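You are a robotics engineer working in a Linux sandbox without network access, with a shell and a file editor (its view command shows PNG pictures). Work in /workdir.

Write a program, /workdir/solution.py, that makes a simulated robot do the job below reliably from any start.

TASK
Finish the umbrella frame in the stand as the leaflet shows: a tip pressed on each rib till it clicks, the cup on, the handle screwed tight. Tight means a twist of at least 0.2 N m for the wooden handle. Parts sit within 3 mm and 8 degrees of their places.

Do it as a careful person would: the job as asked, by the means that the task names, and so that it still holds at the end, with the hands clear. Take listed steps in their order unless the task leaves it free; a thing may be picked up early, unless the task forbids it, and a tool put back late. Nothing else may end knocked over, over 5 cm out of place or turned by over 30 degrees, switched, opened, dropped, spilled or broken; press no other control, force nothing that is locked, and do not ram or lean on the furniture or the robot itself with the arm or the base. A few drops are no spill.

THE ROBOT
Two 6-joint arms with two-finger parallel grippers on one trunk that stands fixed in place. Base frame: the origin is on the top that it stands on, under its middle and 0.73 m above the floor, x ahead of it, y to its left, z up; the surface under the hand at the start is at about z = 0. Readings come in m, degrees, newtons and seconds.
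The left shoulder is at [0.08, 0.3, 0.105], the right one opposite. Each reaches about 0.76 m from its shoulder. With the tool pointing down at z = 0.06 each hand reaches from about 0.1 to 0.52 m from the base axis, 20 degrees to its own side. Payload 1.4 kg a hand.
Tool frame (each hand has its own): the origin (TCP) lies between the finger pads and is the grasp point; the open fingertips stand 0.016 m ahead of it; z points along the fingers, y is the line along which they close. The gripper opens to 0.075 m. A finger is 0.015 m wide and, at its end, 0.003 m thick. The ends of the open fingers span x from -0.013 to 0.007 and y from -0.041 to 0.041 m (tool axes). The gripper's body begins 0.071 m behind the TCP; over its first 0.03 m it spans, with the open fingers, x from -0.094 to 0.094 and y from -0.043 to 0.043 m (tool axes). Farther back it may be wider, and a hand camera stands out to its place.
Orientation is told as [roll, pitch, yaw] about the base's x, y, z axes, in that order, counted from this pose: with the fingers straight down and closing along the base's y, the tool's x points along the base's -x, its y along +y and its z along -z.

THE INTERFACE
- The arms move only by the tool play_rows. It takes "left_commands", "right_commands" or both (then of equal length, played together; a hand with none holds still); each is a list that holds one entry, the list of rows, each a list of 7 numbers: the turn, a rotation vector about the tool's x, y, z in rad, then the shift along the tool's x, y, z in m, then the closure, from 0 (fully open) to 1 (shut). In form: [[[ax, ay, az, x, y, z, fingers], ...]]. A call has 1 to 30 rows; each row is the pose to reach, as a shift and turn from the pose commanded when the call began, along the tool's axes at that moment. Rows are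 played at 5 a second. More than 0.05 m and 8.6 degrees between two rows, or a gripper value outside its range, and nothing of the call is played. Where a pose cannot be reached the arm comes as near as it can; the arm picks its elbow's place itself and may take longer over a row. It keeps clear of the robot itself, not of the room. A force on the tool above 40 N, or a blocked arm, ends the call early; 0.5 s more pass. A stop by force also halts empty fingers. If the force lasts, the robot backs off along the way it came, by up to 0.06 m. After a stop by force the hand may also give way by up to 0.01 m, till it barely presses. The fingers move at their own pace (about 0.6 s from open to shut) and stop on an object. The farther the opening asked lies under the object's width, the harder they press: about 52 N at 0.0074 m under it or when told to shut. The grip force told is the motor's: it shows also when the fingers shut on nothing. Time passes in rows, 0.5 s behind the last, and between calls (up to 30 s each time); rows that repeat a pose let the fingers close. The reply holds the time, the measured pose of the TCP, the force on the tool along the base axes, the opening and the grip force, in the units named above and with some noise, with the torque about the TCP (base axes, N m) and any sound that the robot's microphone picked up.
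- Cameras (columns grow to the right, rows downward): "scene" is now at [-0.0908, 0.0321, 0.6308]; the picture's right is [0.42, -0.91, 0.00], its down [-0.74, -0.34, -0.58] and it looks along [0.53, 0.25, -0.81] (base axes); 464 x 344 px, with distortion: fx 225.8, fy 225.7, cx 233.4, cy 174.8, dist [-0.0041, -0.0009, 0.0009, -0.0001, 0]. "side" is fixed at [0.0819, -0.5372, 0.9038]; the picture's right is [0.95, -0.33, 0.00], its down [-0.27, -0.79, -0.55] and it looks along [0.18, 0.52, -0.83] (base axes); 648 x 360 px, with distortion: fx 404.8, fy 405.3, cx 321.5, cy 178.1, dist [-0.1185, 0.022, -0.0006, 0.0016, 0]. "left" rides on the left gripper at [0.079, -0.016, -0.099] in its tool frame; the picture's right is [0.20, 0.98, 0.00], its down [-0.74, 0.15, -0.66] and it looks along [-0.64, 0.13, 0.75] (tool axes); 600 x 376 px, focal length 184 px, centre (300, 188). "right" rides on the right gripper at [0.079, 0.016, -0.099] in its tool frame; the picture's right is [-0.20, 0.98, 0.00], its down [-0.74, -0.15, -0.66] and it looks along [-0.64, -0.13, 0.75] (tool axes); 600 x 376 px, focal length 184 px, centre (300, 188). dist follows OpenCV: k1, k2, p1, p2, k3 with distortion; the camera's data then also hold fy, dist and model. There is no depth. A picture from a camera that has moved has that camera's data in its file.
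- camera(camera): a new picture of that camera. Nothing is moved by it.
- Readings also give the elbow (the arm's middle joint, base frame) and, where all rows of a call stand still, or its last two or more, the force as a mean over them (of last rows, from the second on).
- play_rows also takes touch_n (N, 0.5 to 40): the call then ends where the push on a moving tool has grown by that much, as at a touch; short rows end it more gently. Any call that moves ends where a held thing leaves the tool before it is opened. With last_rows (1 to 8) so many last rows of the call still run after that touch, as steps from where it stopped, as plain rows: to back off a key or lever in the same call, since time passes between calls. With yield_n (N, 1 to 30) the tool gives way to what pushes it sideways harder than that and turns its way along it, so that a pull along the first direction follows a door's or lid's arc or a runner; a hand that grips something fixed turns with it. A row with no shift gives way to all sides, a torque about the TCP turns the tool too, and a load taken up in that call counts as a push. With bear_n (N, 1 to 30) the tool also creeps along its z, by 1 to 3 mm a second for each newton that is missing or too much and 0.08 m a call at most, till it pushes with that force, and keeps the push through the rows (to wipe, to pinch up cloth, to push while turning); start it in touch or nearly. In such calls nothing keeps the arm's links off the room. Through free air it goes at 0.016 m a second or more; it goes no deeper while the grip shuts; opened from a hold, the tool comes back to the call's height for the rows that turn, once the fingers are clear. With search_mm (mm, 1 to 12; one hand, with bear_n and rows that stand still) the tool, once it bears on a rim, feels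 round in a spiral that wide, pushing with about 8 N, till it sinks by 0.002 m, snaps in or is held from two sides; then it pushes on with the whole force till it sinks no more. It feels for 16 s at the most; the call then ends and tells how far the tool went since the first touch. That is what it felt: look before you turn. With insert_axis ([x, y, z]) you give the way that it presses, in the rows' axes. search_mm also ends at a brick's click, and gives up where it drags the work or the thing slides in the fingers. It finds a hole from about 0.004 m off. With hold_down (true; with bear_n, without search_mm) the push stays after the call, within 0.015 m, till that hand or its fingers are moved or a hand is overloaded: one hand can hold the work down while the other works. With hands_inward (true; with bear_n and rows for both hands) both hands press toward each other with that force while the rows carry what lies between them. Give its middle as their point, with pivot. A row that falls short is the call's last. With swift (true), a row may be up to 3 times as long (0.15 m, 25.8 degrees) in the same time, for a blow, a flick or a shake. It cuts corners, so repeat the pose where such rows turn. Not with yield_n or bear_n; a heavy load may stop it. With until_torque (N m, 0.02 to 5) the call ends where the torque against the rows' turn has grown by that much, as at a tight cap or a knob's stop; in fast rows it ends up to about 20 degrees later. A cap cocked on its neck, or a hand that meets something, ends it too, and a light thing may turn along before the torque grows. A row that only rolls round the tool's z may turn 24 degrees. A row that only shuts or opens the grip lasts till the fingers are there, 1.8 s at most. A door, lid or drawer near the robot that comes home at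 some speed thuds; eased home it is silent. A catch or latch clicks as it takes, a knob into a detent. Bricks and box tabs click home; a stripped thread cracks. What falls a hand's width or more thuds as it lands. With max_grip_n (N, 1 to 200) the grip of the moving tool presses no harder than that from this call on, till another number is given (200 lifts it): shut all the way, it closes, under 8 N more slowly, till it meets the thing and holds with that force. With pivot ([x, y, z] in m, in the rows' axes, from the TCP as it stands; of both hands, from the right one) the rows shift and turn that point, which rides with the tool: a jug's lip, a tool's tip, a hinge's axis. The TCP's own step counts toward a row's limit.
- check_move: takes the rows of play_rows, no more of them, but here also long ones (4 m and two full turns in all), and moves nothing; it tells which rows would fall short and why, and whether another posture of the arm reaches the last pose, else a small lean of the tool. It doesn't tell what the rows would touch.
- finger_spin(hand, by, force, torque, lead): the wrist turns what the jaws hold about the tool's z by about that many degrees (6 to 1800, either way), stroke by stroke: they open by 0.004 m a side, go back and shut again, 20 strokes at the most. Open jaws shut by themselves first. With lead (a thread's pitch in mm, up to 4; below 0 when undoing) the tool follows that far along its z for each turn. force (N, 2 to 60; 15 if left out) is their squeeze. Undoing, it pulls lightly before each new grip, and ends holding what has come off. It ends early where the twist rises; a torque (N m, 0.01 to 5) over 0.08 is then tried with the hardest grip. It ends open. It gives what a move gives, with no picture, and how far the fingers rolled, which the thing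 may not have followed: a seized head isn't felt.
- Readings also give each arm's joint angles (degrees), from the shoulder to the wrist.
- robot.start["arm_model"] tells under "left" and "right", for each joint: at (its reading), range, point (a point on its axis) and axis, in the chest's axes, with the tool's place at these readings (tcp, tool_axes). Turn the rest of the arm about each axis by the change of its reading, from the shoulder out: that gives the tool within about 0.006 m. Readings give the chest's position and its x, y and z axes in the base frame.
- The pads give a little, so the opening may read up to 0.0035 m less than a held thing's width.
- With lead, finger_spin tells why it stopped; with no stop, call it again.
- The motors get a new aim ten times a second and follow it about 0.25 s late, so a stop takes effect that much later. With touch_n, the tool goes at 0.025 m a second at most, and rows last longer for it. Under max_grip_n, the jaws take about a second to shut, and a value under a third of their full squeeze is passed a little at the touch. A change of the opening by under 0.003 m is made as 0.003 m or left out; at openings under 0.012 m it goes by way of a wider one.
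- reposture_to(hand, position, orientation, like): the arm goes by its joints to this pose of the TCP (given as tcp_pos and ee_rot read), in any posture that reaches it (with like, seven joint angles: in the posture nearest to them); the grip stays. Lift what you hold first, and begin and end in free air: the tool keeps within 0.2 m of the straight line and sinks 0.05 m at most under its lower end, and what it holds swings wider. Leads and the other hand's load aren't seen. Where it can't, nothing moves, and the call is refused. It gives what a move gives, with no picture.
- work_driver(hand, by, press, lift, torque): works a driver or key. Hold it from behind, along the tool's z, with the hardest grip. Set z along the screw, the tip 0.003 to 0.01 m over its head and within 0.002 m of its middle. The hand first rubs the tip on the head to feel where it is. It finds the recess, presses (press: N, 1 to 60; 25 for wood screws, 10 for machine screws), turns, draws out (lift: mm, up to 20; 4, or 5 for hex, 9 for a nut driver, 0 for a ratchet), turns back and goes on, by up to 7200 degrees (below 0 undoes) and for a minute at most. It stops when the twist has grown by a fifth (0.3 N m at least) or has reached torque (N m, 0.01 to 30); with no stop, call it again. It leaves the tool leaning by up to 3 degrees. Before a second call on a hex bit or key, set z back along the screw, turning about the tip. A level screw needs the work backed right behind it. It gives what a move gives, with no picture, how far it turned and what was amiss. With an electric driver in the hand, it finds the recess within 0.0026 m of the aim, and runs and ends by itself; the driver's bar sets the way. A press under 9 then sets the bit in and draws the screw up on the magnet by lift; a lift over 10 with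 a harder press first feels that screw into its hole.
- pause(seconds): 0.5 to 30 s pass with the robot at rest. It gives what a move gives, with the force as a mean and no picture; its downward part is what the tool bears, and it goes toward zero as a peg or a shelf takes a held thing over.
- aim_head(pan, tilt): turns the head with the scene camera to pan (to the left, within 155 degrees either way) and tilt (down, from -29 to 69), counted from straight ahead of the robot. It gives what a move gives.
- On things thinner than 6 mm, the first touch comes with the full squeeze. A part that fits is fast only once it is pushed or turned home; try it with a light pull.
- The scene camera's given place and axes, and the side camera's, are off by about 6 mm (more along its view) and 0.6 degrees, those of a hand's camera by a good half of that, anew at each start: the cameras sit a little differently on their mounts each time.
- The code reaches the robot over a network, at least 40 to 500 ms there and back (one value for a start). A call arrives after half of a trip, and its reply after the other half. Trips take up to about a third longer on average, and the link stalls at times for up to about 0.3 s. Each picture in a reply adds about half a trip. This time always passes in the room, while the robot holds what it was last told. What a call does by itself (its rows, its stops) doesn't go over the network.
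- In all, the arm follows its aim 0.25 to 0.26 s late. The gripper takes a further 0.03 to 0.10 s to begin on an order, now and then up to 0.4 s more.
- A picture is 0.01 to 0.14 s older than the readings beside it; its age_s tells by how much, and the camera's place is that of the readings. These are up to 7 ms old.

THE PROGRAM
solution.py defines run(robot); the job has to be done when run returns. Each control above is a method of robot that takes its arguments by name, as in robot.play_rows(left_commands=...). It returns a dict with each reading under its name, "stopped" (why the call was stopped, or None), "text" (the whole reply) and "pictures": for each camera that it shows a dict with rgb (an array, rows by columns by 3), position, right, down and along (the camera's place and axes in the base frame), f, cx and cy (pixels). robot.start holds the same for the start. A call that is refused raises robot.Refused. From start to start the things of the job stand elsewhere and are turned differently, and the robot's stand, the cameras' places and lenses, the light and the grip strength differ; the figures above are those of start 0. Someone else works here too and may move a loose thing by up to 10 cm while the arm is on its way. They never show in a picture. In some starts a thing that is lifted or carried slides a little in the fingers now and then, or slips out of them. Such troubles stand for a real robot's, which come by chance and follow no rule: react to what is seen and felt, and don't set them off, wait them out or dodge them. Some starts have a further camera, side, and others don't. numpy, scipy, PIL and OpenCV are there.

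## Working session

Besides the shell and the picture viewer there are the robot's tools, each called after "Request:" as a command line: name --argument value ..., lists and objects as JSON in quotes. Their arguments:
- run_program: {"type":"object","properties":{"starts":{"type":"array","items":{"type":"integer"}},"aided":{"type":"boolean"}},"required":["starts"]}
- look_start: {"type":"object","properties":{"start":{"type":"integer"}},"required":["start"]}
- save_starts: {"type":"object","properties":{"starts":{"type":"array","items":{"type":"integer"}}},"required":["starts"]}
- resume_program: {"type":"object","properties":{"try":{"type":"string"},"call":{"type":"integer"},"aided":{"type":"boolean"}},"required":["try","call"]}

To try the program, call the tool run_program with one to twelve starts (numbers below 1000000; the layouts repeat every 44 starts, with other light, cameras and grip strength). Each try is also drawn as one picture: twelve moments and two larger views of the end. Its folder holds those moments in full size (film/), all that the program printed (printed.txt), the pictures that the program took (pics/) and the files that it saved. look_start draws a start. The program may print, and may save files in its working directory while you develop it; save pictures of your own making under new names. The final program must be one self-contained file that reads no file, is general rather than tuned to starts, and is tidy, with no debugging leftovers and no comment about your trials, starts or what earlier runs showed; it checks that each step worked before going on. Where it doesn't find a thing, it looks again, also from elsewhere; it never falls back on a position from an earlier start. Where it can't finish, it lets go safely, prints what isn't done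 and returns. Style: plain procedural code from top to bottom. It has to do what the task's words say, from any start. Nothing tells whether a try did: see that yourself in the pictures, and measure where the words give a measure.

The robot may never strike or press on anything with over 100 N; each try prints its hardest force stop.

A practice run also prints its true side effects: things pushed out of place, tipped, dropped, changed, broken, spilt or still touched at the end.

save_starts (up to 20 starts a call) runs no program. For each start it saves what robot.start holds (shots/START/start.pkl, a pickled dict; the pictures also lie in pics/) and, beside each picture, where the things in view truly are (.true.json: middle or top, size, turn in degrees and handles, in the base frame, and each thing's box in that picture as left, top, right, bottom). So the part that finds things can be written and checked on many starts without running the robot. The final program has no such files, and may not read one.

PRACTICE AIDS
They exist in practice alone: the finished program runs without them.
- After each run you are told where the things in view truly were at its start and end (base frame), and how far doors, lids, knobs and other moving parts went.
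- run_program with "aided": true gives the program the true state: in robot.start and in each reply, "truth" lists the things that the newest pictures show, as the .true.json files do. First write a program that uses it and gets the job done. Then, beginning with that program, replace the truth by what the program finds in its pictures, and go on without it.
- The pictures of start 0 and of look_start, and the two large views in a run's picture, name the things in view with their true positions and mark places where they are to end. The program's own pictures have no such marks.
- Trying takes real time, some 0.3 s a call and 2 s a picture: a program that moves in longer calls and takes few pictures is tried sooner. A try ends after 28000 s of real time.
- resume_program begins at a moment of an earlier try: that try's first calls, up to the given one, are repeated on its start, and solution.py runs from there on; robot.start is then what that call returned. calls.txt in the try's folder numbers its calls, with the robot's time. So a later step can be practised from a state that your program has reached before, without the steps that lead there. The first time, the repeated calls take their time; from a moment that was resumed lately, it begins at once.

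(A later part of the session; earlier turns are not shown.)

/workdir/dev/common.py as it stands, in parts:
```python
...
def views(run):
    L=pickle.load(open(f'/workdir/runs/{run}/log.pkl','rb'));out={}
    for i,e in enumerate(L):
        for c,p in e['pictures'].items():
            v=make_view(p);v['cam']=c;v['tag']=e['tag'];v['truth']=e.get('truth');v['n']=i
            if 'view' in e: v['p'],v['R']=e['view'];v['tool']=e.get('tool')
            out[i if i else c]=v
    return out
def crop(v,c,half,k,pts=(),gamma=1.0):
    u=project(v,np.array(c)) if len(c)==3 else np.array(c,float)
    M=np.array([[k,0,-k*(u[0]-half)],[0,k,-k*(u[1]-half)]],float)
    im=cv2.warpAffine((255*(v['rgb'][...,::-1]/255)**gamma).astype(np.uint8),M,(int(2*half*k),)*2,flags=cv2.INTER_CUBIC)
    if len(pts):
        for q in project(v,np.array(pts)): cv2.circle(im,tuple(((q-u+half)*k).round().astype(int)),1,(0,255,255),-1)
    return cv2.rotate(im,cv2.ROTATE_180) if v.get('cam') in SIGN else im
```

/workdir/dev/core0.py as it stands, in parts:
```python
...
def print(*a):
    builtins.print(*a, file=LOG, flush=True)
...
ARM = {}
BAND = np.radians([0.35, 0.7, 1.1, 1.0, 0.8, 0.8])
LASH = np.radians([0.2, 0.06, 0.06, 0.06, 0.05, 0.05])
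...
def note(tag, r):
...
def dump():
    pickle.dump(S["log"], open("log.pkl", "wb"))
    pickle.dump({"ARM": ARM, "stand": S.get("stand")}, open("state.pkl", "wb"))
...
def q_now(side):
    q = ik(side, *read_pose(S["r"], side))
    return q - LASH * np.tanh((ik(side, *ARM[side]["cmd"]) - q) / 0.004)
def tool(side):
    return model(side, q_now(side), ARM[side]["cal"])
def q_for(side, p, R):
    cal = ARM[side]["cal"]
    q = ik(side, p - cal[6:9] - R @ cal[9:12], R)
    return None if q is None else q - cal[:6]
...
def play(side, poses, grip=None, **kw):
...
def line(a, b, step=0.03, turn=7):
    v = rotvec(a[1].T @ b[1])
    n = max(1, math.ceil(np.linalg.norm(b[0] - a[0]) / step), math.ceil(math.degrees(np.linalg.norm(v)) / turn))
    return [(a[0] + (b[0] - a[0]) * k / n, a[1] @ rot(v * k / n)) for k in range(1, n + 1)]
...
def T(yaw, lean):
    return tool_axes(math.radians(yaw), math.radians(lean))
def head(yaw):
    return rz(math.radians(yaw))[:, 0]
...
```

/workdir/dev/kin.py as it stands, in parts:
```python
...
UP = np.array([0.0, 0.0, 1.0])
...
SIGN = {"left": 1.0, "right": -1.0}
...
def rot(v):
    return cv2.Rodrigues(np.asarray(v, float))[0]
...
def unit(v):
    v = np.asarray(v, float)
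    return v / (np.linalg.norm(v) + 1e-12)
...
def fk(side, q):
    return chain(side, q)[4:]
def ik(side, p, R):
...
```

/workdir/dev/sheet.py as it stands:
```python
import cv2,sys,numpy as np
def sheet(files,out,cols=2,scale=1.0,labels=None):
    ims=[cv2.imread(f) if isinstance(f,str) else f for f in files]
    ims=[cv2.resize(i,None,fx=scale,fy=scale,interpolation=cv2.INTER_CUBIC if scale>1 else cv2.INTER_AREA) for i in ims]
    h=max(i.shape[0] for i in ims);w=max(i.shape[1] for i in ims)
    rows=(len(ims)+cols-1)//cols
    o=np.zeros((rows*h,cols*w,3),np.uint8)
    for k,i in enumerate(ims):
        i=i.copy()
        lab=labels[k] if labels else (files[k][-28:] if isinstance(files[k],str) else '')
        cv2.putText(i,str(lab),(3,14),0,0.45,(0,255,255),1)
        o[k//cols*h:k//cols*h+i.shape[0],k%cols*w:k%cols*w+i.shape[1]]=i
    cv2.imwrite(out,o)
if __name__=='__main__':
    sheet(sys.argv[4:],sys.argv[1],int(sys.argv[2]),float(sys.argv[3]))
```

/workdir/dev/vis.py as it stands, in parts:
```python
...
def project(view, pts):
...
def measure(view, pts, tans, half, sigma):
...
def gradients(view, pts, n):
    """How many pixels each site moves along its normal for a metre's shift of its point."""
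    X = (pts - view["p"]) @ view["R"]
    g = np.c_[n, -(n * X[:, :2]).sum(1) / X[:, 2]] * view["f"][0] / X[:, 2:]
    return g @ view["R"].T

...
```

View /workdir/start0/pics/000_scene.png

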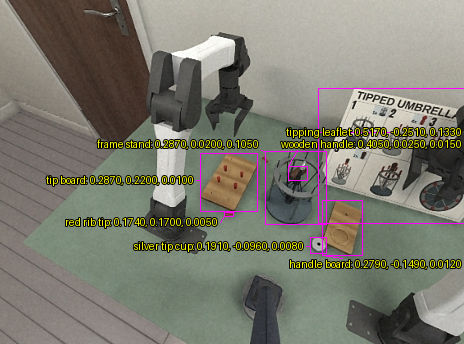

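View /workdir/runs/006_start0/film.png

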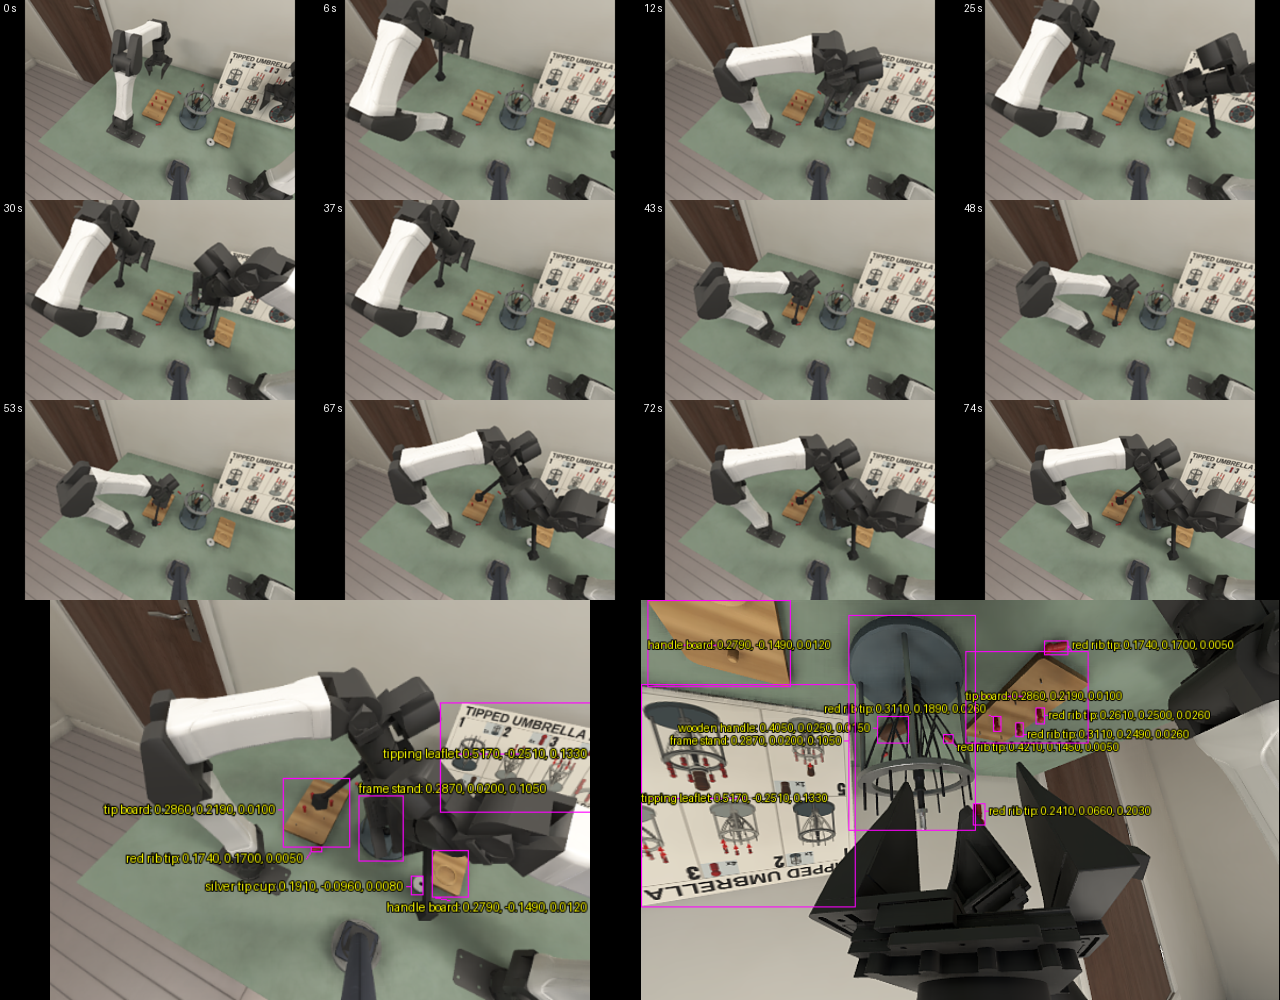

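```bash
cd /workdir; cat runs/006_start0/log.txt; tail -12 runs/006_start0/calls.txt; cat shots/0/pics/000_scene.true.json | head -c 3000
```

```text
mount left [ 0.0798 -0.0152 -0.0982] 0.62
mount right [ 0.0758  0.0151 -0.0945] 0.6
8 locate left  0.42 [-2.   8.6 -4.4] [ 1.5  1.5 -1. ]
10 locate left  0.45 [-0.7 -1.5 -1.2] [ 0.1 -0.1  0.2]
12 locate left  0.48 [0.9 0.2 1.5] [-0.2  0.  -0.4]
14 locate left  0.42 [-0.2 -0.4  0.9] [ 0.  -0.1  0.4]
16 locate left  0.43 [ 0.1 -0.5 -1.2] [-0.1 -0.  -0.3]
cal [-0.3964  0.1312  0.3925  1.492  -0.9542 -0.9887] [ 2.9451  2.0169  0.4435  1.1739 -0.0043 -1.0957]
19 locate right  0.33 [-9.9  3.4  5.7] [ 2.4  1.2 -3.2]
21 locate right  0.34 [ 2.5 -1.9 -0.3] [ 0.1 -0.2  0.2]
23 locate right  0.34 [-3.   1.7 -1.4] [ 0.3  0.  -0.2]
25 locate right  0.34 [-0.3  0.8 -0.2] [-0.1  0.1  0.3]
27 locate right  0.31 [-0.4 -0.6 -0.1] [ 0.1 -0.3  0.1]
cal [ 0.1543  0.4198 -0.6553 -1.2801 -0.1143  3.9262] [-9.3822 -3.0368  0.5548  1.2931  0.3091 -2.2195]
   settle 0 mm [-1.1  1.2 -1.5] e [ 0.08 -0.19 -0.11 -0.22 -0.02 -0.07] lead [-0.03  0.57  1.05 -1.28  0.69  0.66]
   settle 1 mm [-0.2 -0.6 -1.3] e [-0.23 -0.24 -0.16  0.28 -0.11 -0.05] lead [-0.02 -0.66 -0.82 -1.   -0.59 -0.53]
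   settle 2 mm [-0.  -0.7 -1. ] e [-0.29 -0.21 -0.11  0.28 -0.18  0.09] lead [-0.26 -0.99 -0.77 -1.   -0.82 -1.01]
   settle 3 mm [ 0.3 -0.9  1.2] e [-0.18  0.34 -0.06  0.27  0.18  1.08] lead [-0.37 -0.71 -0.72 -1.01 -0.72 -0.74]
   settle 4 mm [-0.4 -0.7  0.8] e [-0.18  0.34 -0.09  0.06  0.08  0.21] lead [-0.56  0.76 -0.81  0.66  0.56  0.69]
   settle 0 mm [-1.4 -0.1  1.1] e [-0.24  0.3   0.12 -0.57 -0.04 -0.14] lead [-0.74  1.06  1.28 -1.63  0.45  0.66]
   settle 1 mm [ 1.2 -0.8  0.8] e [-0.17  0.13 -0.04  0.34 -0.34 -0.32] lead [-0.9   1.19  1.24 -1.27  0.16  0.49]
   settle 2 mm [ 1.5 -0.8  0.7] e [-0.1   0.2  -0.16  0.55 -0.27 -0.2 ] lead [-0.83  1.26  1.34 -1.06  0.23  0.6 ]
   settle 3 mm [ 1.6 -0.8  0.4] e [-0.12 -0.07  0.01  0.41 -0.33 -0.23] lead [-0.95  1.19 -0.65  1.01 -0.81 -0.71]
   settle 4 mm [ 1.5 -0.7  0.5] e [ 0.16 -0.13  0.13  0.29  0.14  0.14] lead [-0.78  1.13 -0.61  1.41 -0.65 -0.58]
grip 0.0086 52.2
([0.263, 0.19, 0.026], -90.0, 4)
    tool [263.7 190.8  30.8] F [-1.4, 0.36, 1.29] M [0.0, -0.05, -0.01] w 0.0086
([0.258, 0.189, 0.057], -90.0, 4)
    tool [260.6 190.6  62.6] F [0.8, 1.2, -1.9] M [-0.05, -0.04, -0.01] w 0.0086
   settle 0 mm [-1.1 -1.9 -0.3] e [-0.32 -0.15  0.07  0.07  0.05 -0.28] lead [ 0.23  0.61 -1.09 -0.99 -0.8  -1.13]
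   settle 1 mm [-0.5 -1.8  0.3] e [-0.29 -0.15  0.16  0.1   0.08  0.41] lead [-0.5  -0.57  0.82  0.7   0.56 -0.72]
   settle 2 mm [-0.5 -1.  -1. ] e [-0.22 -0.12 -0.11  0.14  0.08  0.56] lead [-0.67 -0.7   0.72  0.84  0.61 -0.57]
   settle 3 mm [-0.3  0.8 -1.4] e [-0.04 -0.1  -0.13 -0.16 -0.02  0.53] lead [-0.64 -0.88  0.69  0.56  0.55 -0.6 ]
   settle 4 mm [-0.3  1.5 -1.9] e [ 0.13 -0.06 -0.23 -0.24  0.11  0.35] lead [-0.51 -0.93 -0.89 -0.84 -0.37  0.83]
53 locate left held 0.36 [-0.3 -0.   0.1] [ 0.1  0.  -0.1]
    tool [244.2  64.  223.2] F [-0.1, -1.5, -0.5] M [0.08, -0.04, -0.04] w 0.0086
([0.241, 0.067, 0.217], -141.0, 4)
55 locate right observe 0.28 [-1.2 -1.2 -1.9] [-0.4  0.6  0.1]
   settle 0 mm [ 0.5 -0.  -2.1] e [ 0.09 -0.16 -0.28  0.2  -0.04 -0.24] lead [ 0.64 -0.87  0.88 -0.86 -0.06  0.6 ]
   settle 1 mm [-0.3 -0.9 -1.9] e [-0.14 -0.11 -0.31  0.29 -0.06 -0.25] lead [ 0.47 -1.21  0.85 -0.86 -0.11  0.59]
   settle 2 mm [-1.   0.4 -1.8] e [-0.12 -0.1  -0.21 -0.13 -0.09 -0.24] lead [-0.33 -1.31 -0.87  0.47 -0.19 -0.72]
   settle 3 mm [-0.7  0.5  0.3] e [-0.03  0.22 -0.14 -0.01  0.05  0.03] lead [-0.37 -0.98 -1.12  0.59 -0.15 -0.68]
   settle 4 mm [-0.9  0.7  0.3] e [-0.06  0.19 -0.07 -0.15  0.02  0.11] lead [-0.44  0.61 -1.19 -0.75  0.5   0.59]
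61 locate left held 0.38 [-0.   0.1 -0. ] [ 0. -0. -0.]
62 locate right observe 0.29 [-0.9 -0.5 -1.3] [-0.3  0.4  0. ]
    tool [243.6  63.2 209.3] F [-2.2, 1.8, -2.8] M [0.02, 0.01, -0.04] w 0.0086
([0.241, 0.066, 0.203], -141.0, 4) [0.2446 0.0624 0.185 ]
51 63.0 s play_rows
52 64.0 s play_rows
53 64.2 s camera
54 67.4 s play_rows
55 67.6 s camera
56 69.2 s play_rows
57 70.3 s play_rows
58 71.4 s play_rows
59 72.5 s play_rows
60 73.5 s play_rows
61 73.7 s camera
62 74.0 s camera
{"time_s": 0.0, "things": [{"name": "silver tip cup", "centre": [0.191, -0.096, 0.008], "size": [0.038, 0.038, 0.016], "yaw": 77.0, "tilt": 0, "foot_top_z": [0.0, 0.016], "box": [310, 237, 326, 253]}, {"name": "red rib tip", "centre": [0.421, 0.145, 0.005], "size": [0.012, 0.012, 0.027], "yaw": -114.0, "tilt": 85, "foot_top_z": [-0.002, 0.012]}, {"name": "red rib tip", "centre": [0.174, 0.17, 0.005], "size": [0.012, 0.012, 0.027], "yaw": -145.0, "tilt": 85, "foot_top_z": [-0.004, 0.014], "box": [224, 212, 233, 216]}, {"name": "red rib tip", "centre": [0.262, 0.25, 0.026], "size": [0.012, 0.012, 0.027], "yaw": -90.0, "tilt": 0, "foot_top_z": [0.012, 0.039]}, {"name": "red rib tip", "centre": [0.312, 0.25, 0.026], "size": [0.012, 0.012, 0.027], "yaw": -90.0, "tilt": 0, "foot_top_z": [0.012, 0.039]}, {"name": "red rib tip", "centre": [0.312, 0.19, 0.026], "size": [0.012, 0.012, 0.027], "yaw": -90.0, "tilt": 0, "foot_top_z": [0.012, 0.039]}, {"name": "red rib tip", "centre": [0.538, 0.03, 0.005], "size": [0.012, 0.012, 0.027], "yaw": -8.0, "tilt": 85, "foot_top_z": [-0.002, 0.012]}, {"name": "red rib tip", "centre": [0.443, 0.071, 0.005], "size": [0.012, 0.012, 0.027], "yaw": -36.0, "tilt": 85, "foot_top_z": [-0.002, 0.012]}, {"name": "wooden handle", "centre": [0.405, 0.025, 0.015], "size": [0.032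, 0.032, 0.062], "yaw": 144.0, "tilt": 87, "foot_top_z": [-0.003, 0.033], "box": [288, 166, 307, 180]}, {"name": "tipping leaflet", "centre": [0.517, -0.251, 0.133], "size": [0.42, 0.193, 0.265], "yaw": -85.0, "tilt": 0, "foot_top_z": [0.0, 0.265], "box": [318, 88, 469, 223]}, {"name": "tip board", "centre": [0.287, 0.22, 0.01], "size": [0.12, 0.2, 0.02], "yaw": -90.0, "tilt": 0, "foot_top_z": [0.0, 0.02], "box": [200, 153, 257, 211]}, {"name": "handle board", "centre": [0.279, -0.149, 0.012], "size": [0.08, 0.15, 0.024], "yaw": -94.0, "tilt": 0, "foot_top_z": [0.0, 0.024], "box": [322, 200, 362, 255]}, {"name": "frame stand", "centre": [0.287, 0.02, 0.105], "size": [0.144, 0.144, 0.21], "yaw": -90.0, "tilt": 0, "foot_top_z": [0.0, 0.21], "box": [265, 151, 326, 224]}]}
```

```bash
cd /workdir/dev; cat > t5.py <<'E'
exec(open('/workdir/dev/common.py').read())
V=views('006_start0')
print({k:(v['cam'],v['tag']) for k,v in V.items()})
c=np.array([0.241,0.066,0.200])
sheet([crop(V[61],c,30,10,gamma=0.7),crop(V[62],c,30,10,gamma=0.7),crop(V[44],[0.262,0.19,0.026],30,10,gamma=0.7) if 44 in V else crop(V[43],[0.262,0.19,0.026],30,10,gamma=0.7),crop(V[53],c+[0,0,0.014],30,10,gamma=0.7)],'a.png',2,labels=['61','62','44','53'])
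E
python t5.py
```

```text
{'scene': ('scene', 'start'), 'right': ('right', 'start'), 'left': ('left', 'start'), 'side': ('side', 'start'), 3: ('left', 'snap '), 6: ('right', 'snap '), 8: ('left', 'snap '), 10: ('left', 'snap '), 12: ('left', 'snap '), 14: ('left', 'snap '), 16: ('left', 'snap '), 19: ('right', 'snap '), 21: ('right', 'snap '), 23: ('right', 'snap '), 25: ('right', 'snap '), 27: ('right', 'snap '), 30: ('left', 'snap above'), 36: ('left', 'snap above'), 42: ('left', 'snap around'), 44: ('left', 'snap shut'), 46: ('left', 'snap lifted'), 53: ('left', 'snap held'), 55: ('right', 'snap observe'), 61: ('left', 'snap held'), 62: ('right', 'snap observe')}
```

View /workdir/dev/a.png

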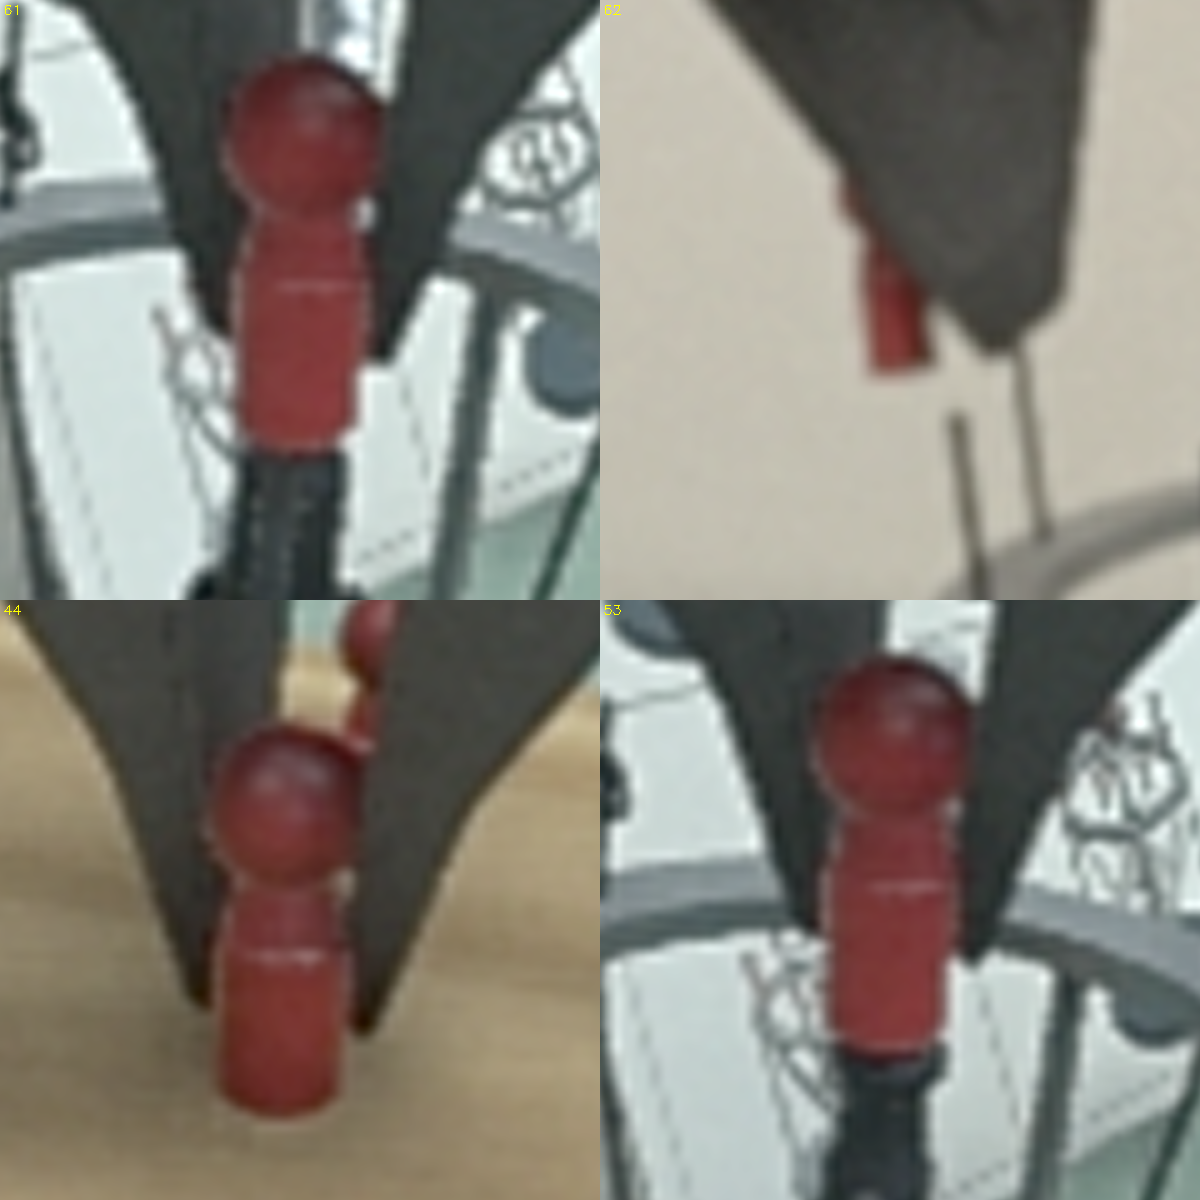

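```bash
cd /workdir/dev; cat > t6.py <<'E'
exec(open('/workdir/dev/common.py').read())
V=views('006_start0')
def red(v):
    a=v['rgb'];return a[...,0]-(a[...,1]+a[...,2])/2
ims=[]
for n,c in ((61,[0.241,0.066,0.200]),(62,[0.241,0.066,0.200]),(42,[0.262,0.19,0.026]),(30,[0.262,0.19,0.026])):
    v=V[n]
    ims.append(crop(v,c,20,10,gamma=0.7))
    r=red(v);ims.append(crop(dict(v,rgb=np.clip(np.dstack([r]*3)*3+30,0,255)),c,20,10))
    g=v['rgb']@[0.3,0.59,0.11];ims.append(crop(dict(v,rgb=np.dstack([g]*3)),c,20,10,gamma=0.6))
sheet(ims,'a.png',3)
u=project(V[61],np.array([0.241,0.066,0.200])).round().astype(int);print(u)
print(V[61]['rgb'][u[1]-3,u[0]-12:u[0]+12].astype(int).T)
print(V[61]['rgb'][u[1]+13,u[0]-12:u[0]+12].astype(int).T)
E
python t6.py
```

```text
[300 168]
[[203  84  17  24  40  83  94  97  98  99  98  96  95  93  91  87  82  79  84  30  26  73 134 209]
 [217  94  24  25  29  51  42  32  31  32  31  31  30  30  30  29  30  39  61  23  28  80 146 223]
 [213  91  21  23  29  51  42  32  32  32  32  31  31  31  30  28  28  36  58  19  26  79 144 221]]
[[29 27 28 37 53 63 70 73 76 78 81 84 85 84 84 82 76 72 72 67 31 27 26 27]
 [35 31 29 30 30 24 22 21 23 23 24 28 29 29 29 26 27 29 41 52 29 30 30 32]
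 [32 31 28 29 30 24 23 22 23 24 25 28 29 28 28 28 27 29 39 50 27 29 29 30]]
```

View /workdir/dev/a.png

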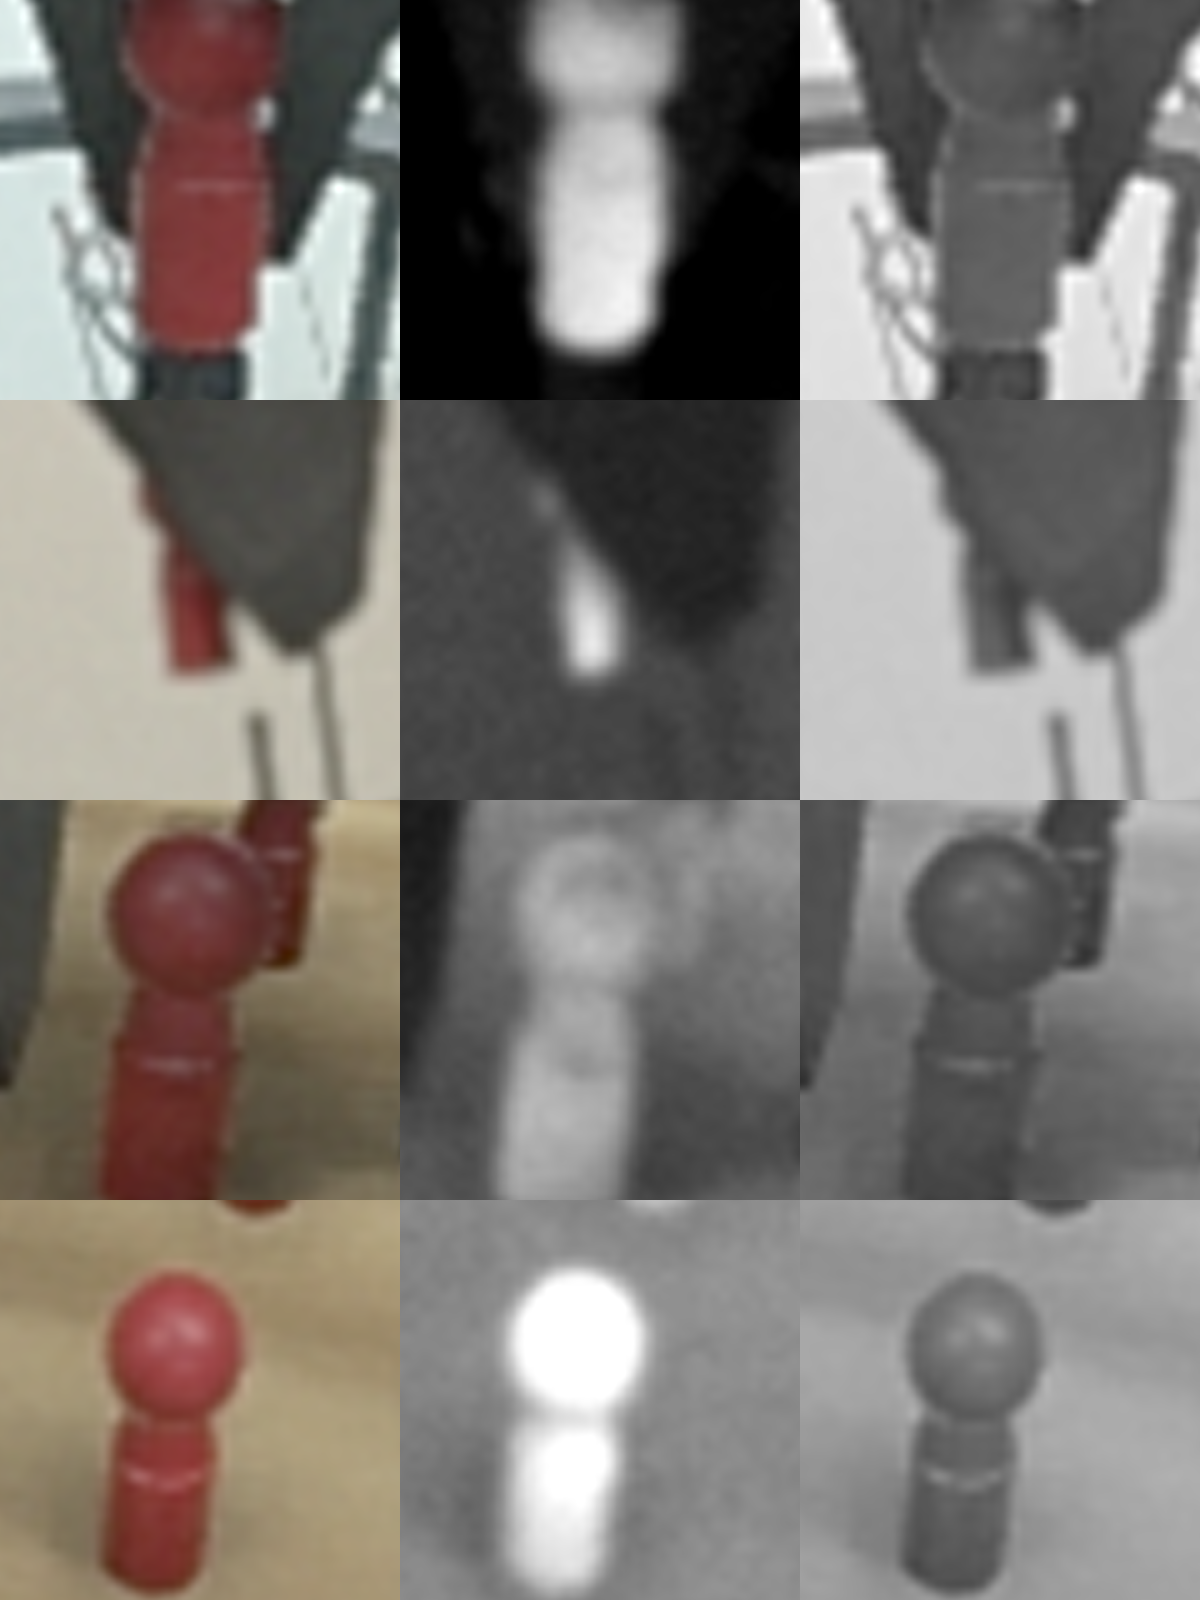

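```bash
cd /workdir/dev; cat > body.py <<'E'

TIP = dict(height=0.027, walls=[(0.0005, 0.0045, 0.011, 0.0045, 7), (0.0128, 0.0043, 0.015, 0.0038, 2)], rims=[(0.0, 0.0045, -1)], ball=(0.0213, 0.0057))

def outline(eye, base, axis, shape):
    """Points on the outline of a turned body, with their tangents."""
    to_eye = unit(eye - base - axis * shape["height"] / 2)
    side = unit(np.cross(axis, to_eye))
    front = np.cross(side, axis)
    out = []
    for h0, r0, h1, r1, n in shape["walls"]:
        for s in (-1, 1):
            a, b = base + h0 * axis + s * r0 * side, base + h1 * axis + s * r1 * side
            out += [np.r_[a + t * (b - a), unit(b - a)] for t in np.linspace(0, 1, n)]
    for h, r, facing in shape["rims"]:
        centre = base + h * axis
        open_to_eye = facing * (eye - centre) @ axis > 0
        n = 7 if r < 0.01 else 13
        for a in np.linspace(0.35, math.pi - 0.35, n):
            for s in ((-1, 1) if open_to_eye and r > 0.01 else (-1,) if open_to_eye else (1,)):
                out.append(np.r_[centre + r * (math.cos(a) * side + s * math.sin(a) * front), -math.sin(a) * side + s * math.cos(a) * front])
    if shape.get("ball"):
        h, r = shape["ball"]
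        centre = base + h * axis
        up = np.cross(unit(eye - centre), side)
        for a in np.linspace(-2.1, 2.1, 17):
            out.append(np.r_[centre + r * (math.cos(a) * up + math.sin(a) * side), -math.sin(a) * up + math.cos(a) * side])
    return np.array(out)

def fit_body(views, base, axis, shape, info_p, sig_axis, sigmas, about=0.0, hidden=None):
    """Fits a turned body's place and axis to its outline in the views; the prior holds the point at height about."""
    point0, axis0 = base + about * axis, axis
    point = point0
    for sigma in sigmas:
        found = []
        for k, view in enumerate(views):
            S = outline(view["p"], point - about * axis, axis, shape)
            if hidden is not None:
                S = S[~hidden(view["p"], S[:, :3])]
            if len(S):
                found.append((view, S[:, :3] - point, *measure(view, S[:, :3], S[:, 3:], np.zeros(len(S)), sigma)))
        turn = np.eye(3)
        for _ in range(4):
            H = np.zeros((6, 6))
            H[:3, :3] = info_p
            H[3:, 3:] = np.eye(3) / sig_axis ** 2 + np.outer(axis, axis) * 1e8
            b = np.r_[info_p @ (point0 - point), np.cross(axis, axis0) / sig_axis ** 2]
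            scores = []
            for view, arms, q, n, w in found:
                arms = arms @ turn.T
                r = ((q - project(view, point + arms)) * n).sum(1)
                g = gradients(view, point + arms, n)
                J = np.c_[g, np.cross(arms, g)]
                u = w / (1 + (r / (0.4 * sigma)) ** 2) / 0.5 ** 2
                H += J.T * u @ J
                b += J.T @ (u * r)
                scores.append(float((w * np.exp(-(r / 0.6) ** 2)).mean()))
            d = np.linalg.solve(H, b)
            point, turn, axis = point + d[:3], rot(d[3:]) @ turn, rot(d[3:]) @ axis
    return point - about * axis, axis, scores

def finger_hides(p, R, width):
    """A test of which points the fingers of a tool at this pose hide from an eye."""
    def hidden(eye, pts):
        e, X = R.T @ (eye - p), (pts - p) @ R
        hid = np.zeros(len(pts), bool)
        for y in (-width / 2 - 0.002, width / 2 + 0.002, -width / 2 - 0.006, width / 2 + 0.006):
            t = (y - e[1]) / (X[:, 1] - e[1] + 1e-9)
            x, z = e[0] + t * (X[:, 0] - e[0]), e[2] + t * (X[:, 2] - e[2])
            hid |= (t > 0) & (t < 1) & (x < 0.008) & (z < 0.018) & (x > -0.015 - (0.016 - z) * 0.9)
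        return hid
    return hidden
E
cat > t7.py <<'E'
exec(open('/workdir/dev/common.py').read()+open('/workdir/dev/body.py').read())
V=views('006_start0')
p,R=V[61]['tool']
hid=finger_hides(p,R,0.0086)
b=np.array([0.241,0.066,0.203-0.0135]);ax=UP
def fit(shape):
    return fit_body([V[61],V[62]],b,ax,shape,np.eye(3)/0.003**2,0.1,(3,2,1.5,1,1),hidden=hid)
B,A,s=fit(TIP);print(B*1000,A,s, R.T@(B-p)*1000)
ims=[]
for n in (61,62):
    S=outline(V[n]['p'],B,A,TIP);S=S[~hid(V[n]['p'],S[:,:3])]
    ims.append(crop(V[n],B+A*0.0135,25,12,S[:,:3],gamma=0.7))
    q,nn,w=measure(V[n],S[:,:3],S[:,3:],np.zeros(len(S)),1.5)
    u=project(V[n],S[:,:3]);out=np.sign(((u-project(V[n],B+A*((S[:,:3]-B)@A).clip(0.003,0.0213)[:,None]))*nn).sum(1))
    print(np.round(((q-u)*nn).sum(1)*out,2),np.round(w,2))
for n in (30,36,42,44):
    B1,A1,s=fit_body([V[n]],np.array([0.2635,0.191,0.012]),UP,TIP,np.eye(3)/0.004**2,0.02,(5,4,3,2,1.5,1,1));print(n,B1*1000,A1,s)
    S=outline(V[n]['p'],B1,A1,TIP)
    ims.append(crop(V[n],B1+A1*0.0135,25,12,S[:,:3],gamma=0.7))
    q,nn,w=measure(V[n],S[:,:3],S[:,3:],np.zeros(len(S)),1.5)
    u=project(V[n],S[:,:3]);out=np.sign(((u-project(V[n],B1+A1*((S[:,:3]-B1)@A1).clip(0.003,0.0213)[:,None]))*nn).sum(1))
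    print(np.round(((q-u)*nn).sum(1)*out,2))
sheet(ims,'a.png',3,0.75)
E
python t7.py
```

```text
[240.634  65.469 190.837] [0.055 0.061 0.997] [0.44617897784223876, 0.4449370009968666] [12.325 -0.982 14.225]
[ 0.03 -0.15 -0.16  0.04  0.12  0.24  0.21 -0.03 -0.04 -0.06  0.86  0.96  0.89  0.56 -0.32 -0.35  0.09 -0.31 -0.35 -0.52  0.47  0.16  0.4  -0.53 -0.04  0.11 -0.08 -0.59 -1.22 -1.1  -0.96 -0.14 -0.34
 -0.1   0.12 -0.03 -0.31 -0.57 -0.5   0.06] [0.82 0.8  0.82 0.65 0.62 0.62 0.56 0.85 0.86 0.78 0.56 0.59 0.56 0.47 0.53 0.47 0.5  0.57 0.84 0.75 0.59 0.56 0.51 0.53 0.82 0.5  0.44 0.23 0.23 0.32 0.39 0.7  0.76 0.88 0.85 0.81 0.37 0.28 0.27
 0.3 ]
[ 0.09  0.15  0.27  0.02 -0.05 -0.04 -0.21 -0.31 -0.2  -1.47 -0.7  -0.73 -0.85 -0.81 -0.76 -0.85] [0.59 0.75 0.77 0.77 0.77 0.77 0.77 0.78 0.78 0.59 0.67 0.76 0.78 0.77 0.74 0.71]
30 [262.376 192.59    8.793] [ 0.005 -0.005  1.   ] [0.559721101907507]
[-0.02 -0.09 -0.36 -0.36 -0.15 -0.1  -0.12 -0.32 -0.04 -0.08 -0.2  -0.29  0.11 -0.04 -0.33  0.15 -0.21 -0.34 -0.17  0.08  0.02  0.07  0.04  0.1   0.11 -0.02 -0.21 -0.23 -0.06 -0.13 -0.27 -0.04  0.35
  0.36  0.09  0.15  0.02 -0.07 -0.37 -0.3  -0.06  0.09]
36 [262.809 191.511  10.544] [ 0.004 -0.002  1.   ] [0.4946339803292198]
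[-0.05 -0.29 -0.24 -0.11 -0.06 -0.15 -0.38 -0.06 -0.07 -0.33 -0.28  0.02 -0.03 -0.17 -0.47 -0.27 -0.38 -0.13 -0.17 -0.01  0.18  0.16  0.12  0.07  0.02 -0.22 -0.04 -0.04 -0.13  0.01  0.01 -0.03  0.07
  0.07  0.27  0.74  0.87  1.13 -0.36 -0.3  -0.02 -0.02]
42 [262.482 191.318  10.44 ] [-0.001  0.002  1.   ] [0.33175942973574885]
[-0.33 -0.18 -0.06 -0.11 -0.35 -0.36 -0.11 -0.84 -0.79 -0.62 -0.75 -0.34 -0.2   0.28 -0.56 -0.37 -0.57 -0.2  -0.37 -0.05  0.01  0.32  0.26 -0.02 -0.33 -0.02  0.06  0.3   0.07  0.02  0.1   0.17  0.1
  0.24 -0.14 -0.61 -0.78  0.86  1.05  0.92  0.78  0.88]
44 [261.804 190.488  11.413] [-0.004  0.021  1.   ] [0.2603063599474709]
[-0.75 -0.88 -0.98  0.13  0.44  0.54  0.43  0.47  0.46  0.31  1.02  0.99  0.85  0.49  0.23  0.3  -0.37  1.08  0.06 -0.02  0.22  0.23 -0.19 -0.45 -0.82  1.17  0.02  0.01  0.38 -0.28  0.04  0.05  0.32
  0.19 -0.12 -0.44 -0.25 -0.85 -1.53 -1.6  -1.61 -1.35]
```

View /workdir/dev/a.png

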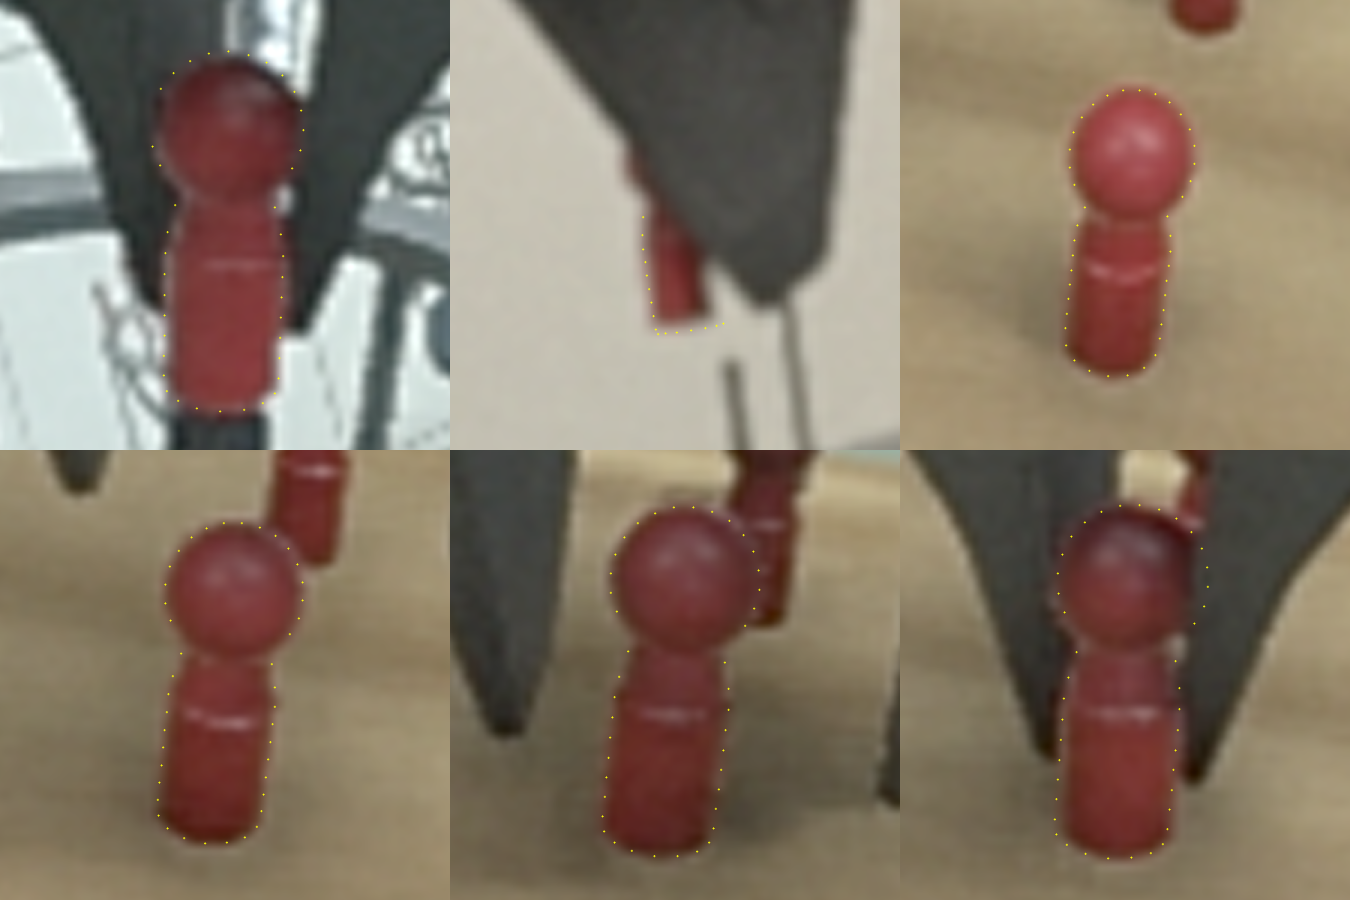

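```bash
cd /workdir/dev; sed -i 's/^TIP = .*/TIP = dict(height=0.027, walls=[(0.0005, 0.0043, 0.011, 0.0043, 7), (0.0128, 0.0041, 0.015, 0.0036, 2)], rims=[(0.0, 0.0043, -1)], ball=(0.0212, 0.0057))/' body.py
cat >> core0.py <<'E'
def resume(robot, run):
    S["robot"] = robot
    st = pickle.load(open("/workdir/runs/%s/state.pkl" % run, "rb"))
    ARM.update(st["ARM"]); S["stand"] = st["stand"]
    S["az"] = {side: math.degrees(math.atan2(S["stand"][1] - SIGN[side] * 0.3, S["stand"][0] - 0.06)) for side in SIGN}
    note("start", robot.start)
    if "r" not in S:
        note("pause", robot.pause(seconds=0.5))
    return st
WIGGLE = np.radians([1.6, 2.4, 2.8, 2.8, 2.4, 2.4])
def place(side, p, R, way=-UP, n=4, tol=0.0003, verbose=False):
    qd = q_for(side, p, R)
    dq = q_for(side, p + way * 0.005, R) - qd
    s = np.where(np.abs(dq) > 1e-4, np.sign(dq), 1.0)
    qc = qd + s * (BAND * 0.8 + LASH)
    for i in range(n):
        back = qc - s * WIGGLE
        play(side, line(ARM[side]["cmd"], fk(side, back)) + [fk(side, back), fk(side, qc - s * WIGGLE * 0.3), fk(side, qc), fk(side, qc)])
        e = qd - q_now(side)
        err = tool(side)[0] - p
        if verbose:
            print("   place", i, "mm", np.round(err * 1000, 2), "e", np.round(np.degrees(e), 2), "lead", np.round(np.degrees(qc - q_now(side)), 2), "dq", np.round(np.degrees(dq), 2))
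        if np.linalg.norm(err) < tol:
            break
        qc = qc + e
    return err
def creep(side, shift, rows=3, **kw):
    """the same change of the joints' command as the true tool needs for this shift"""
    p, R = tool(side)
    qc = ik(side, *ARM[side]["cmd"])
    P = [fk(side, qc + q_for(side, p + shift * k / rows, R) - q_for(side, p, R)) for k in range(1, rows + 1)]
    return play(side, P + P[-1:], **kw)
E
cat > e4.py <<'E'
def run(robot):
  try:
    resume(robot, "006_start0")
    c = S["stand"]; az = S["az"]["left"]; R = T(az, 30)
    rib = c + 0.06 * head(135) + UP * 0.185
    for d in ([0, 0, 0.05], [0.003, 0.002, 0.05], [0.01, -0.004, 0.045]):
        p = rib + d
        place("left", p, R, n=5, tol=0, verbose=True)
        for k in range(4):
            creep("left", -UP * 0.003, 2)
            print("      creep", np.round((tool("left")[0] - p) * 1000, 2), np.round(np.degrees(ik("left", *ARM["left"]["cmd"]) - q_now("left")), 2))
    print(S["r"]["text"])
  finally:
    dump()
E
cat kin.py vis.py body.py core0.py e4.py > ../solution.py
```

```text
(no output)
```

Request:
resume_program --try "006_start0" --call 62 --aided true

```text
start 0: the program ran to its end; ended at 114 s after 27 calls; force stops 0; side effects: tip3 is still touched; picture: runs/007_start0/film.png
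truly, at the start (base frame, m): silver tip cup middle [0.191, -0.096, 0.008], turned 77.0 degrees; red rib tip middle [0.421, 0.145, 0.005], turned -114.0 degrees; red rib tip middle [0.174, 0.17, 0.005], turned -145.0 degrees; red rib tip middle [0.262, 0.25, 0.026], turned -90.0 degrees; red rib tip middle [0.312, 0.25, 0.026], turned -90.0 degrees; red rib tip middle [0.312, 0.19, 0.026], turned -90.0 degrees; red rib tip middle [0.538, 0.03, 0.005], turned -8.0 degrees; red rib tip middle [0.443, 0.071, 0.005], turned -36.0 degrees; wooden handle middle [0.405, 0.025, 0.015], turned 144.0 degrees; tipping leaflet middle [0.517, -0.251, 0.133], turned -85.0 degrees; tip board middle [0.287, 0.22, 0.01], turned -90.0 degrees; handle board middle [0.279, -0.149, 0.012], turned -94.0 degrees; frame stand middle [0.287, 0.02, 0.105], turned -90.0 degrees
truly, at the end (base frame, m): silver tip cup middle [0.191, -0.096, 0.008], turned 77.0 degrees; red rib tip middle [0.421, 0.145, 0.005], turned -114.0 degrees; red rib tip middle [0.174, 0.17, 0.005], turned -145.0 degrees; red rib tip middle [0.261, 0.25, 0.026], turned -90.0 degrees; red rib tip middle [0.251, 0.061, 0.213], turned -141.0 degrees; red rib tip middle [0.311, 0.249, 0.026], turned -90.0 degrees; red rib tip middle [0.311, 0.189, 0.026], turned -90.0 degrees; red rib tip middle [0.538, 0.03, 0.005], turned -8.0 degrees; red rib tip middle [0.443, 0.071, 0.005], turned -36.0 degrees; wooden handle middle [0.405, 0.025, 0.015], turned 144.0 degrees; frame stand middle [0.287, 0.02, 0.105], turned -90.0 degrees; handle board middle [0.279, -0.149, 0.012], turned -94.0 degrees; tip board middle [0.286, 0.219, 0.01], turned -90.0 degrees; tipping leaflet middle [0.517, -0.251, 0.133], turned -85.0 degrees
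```

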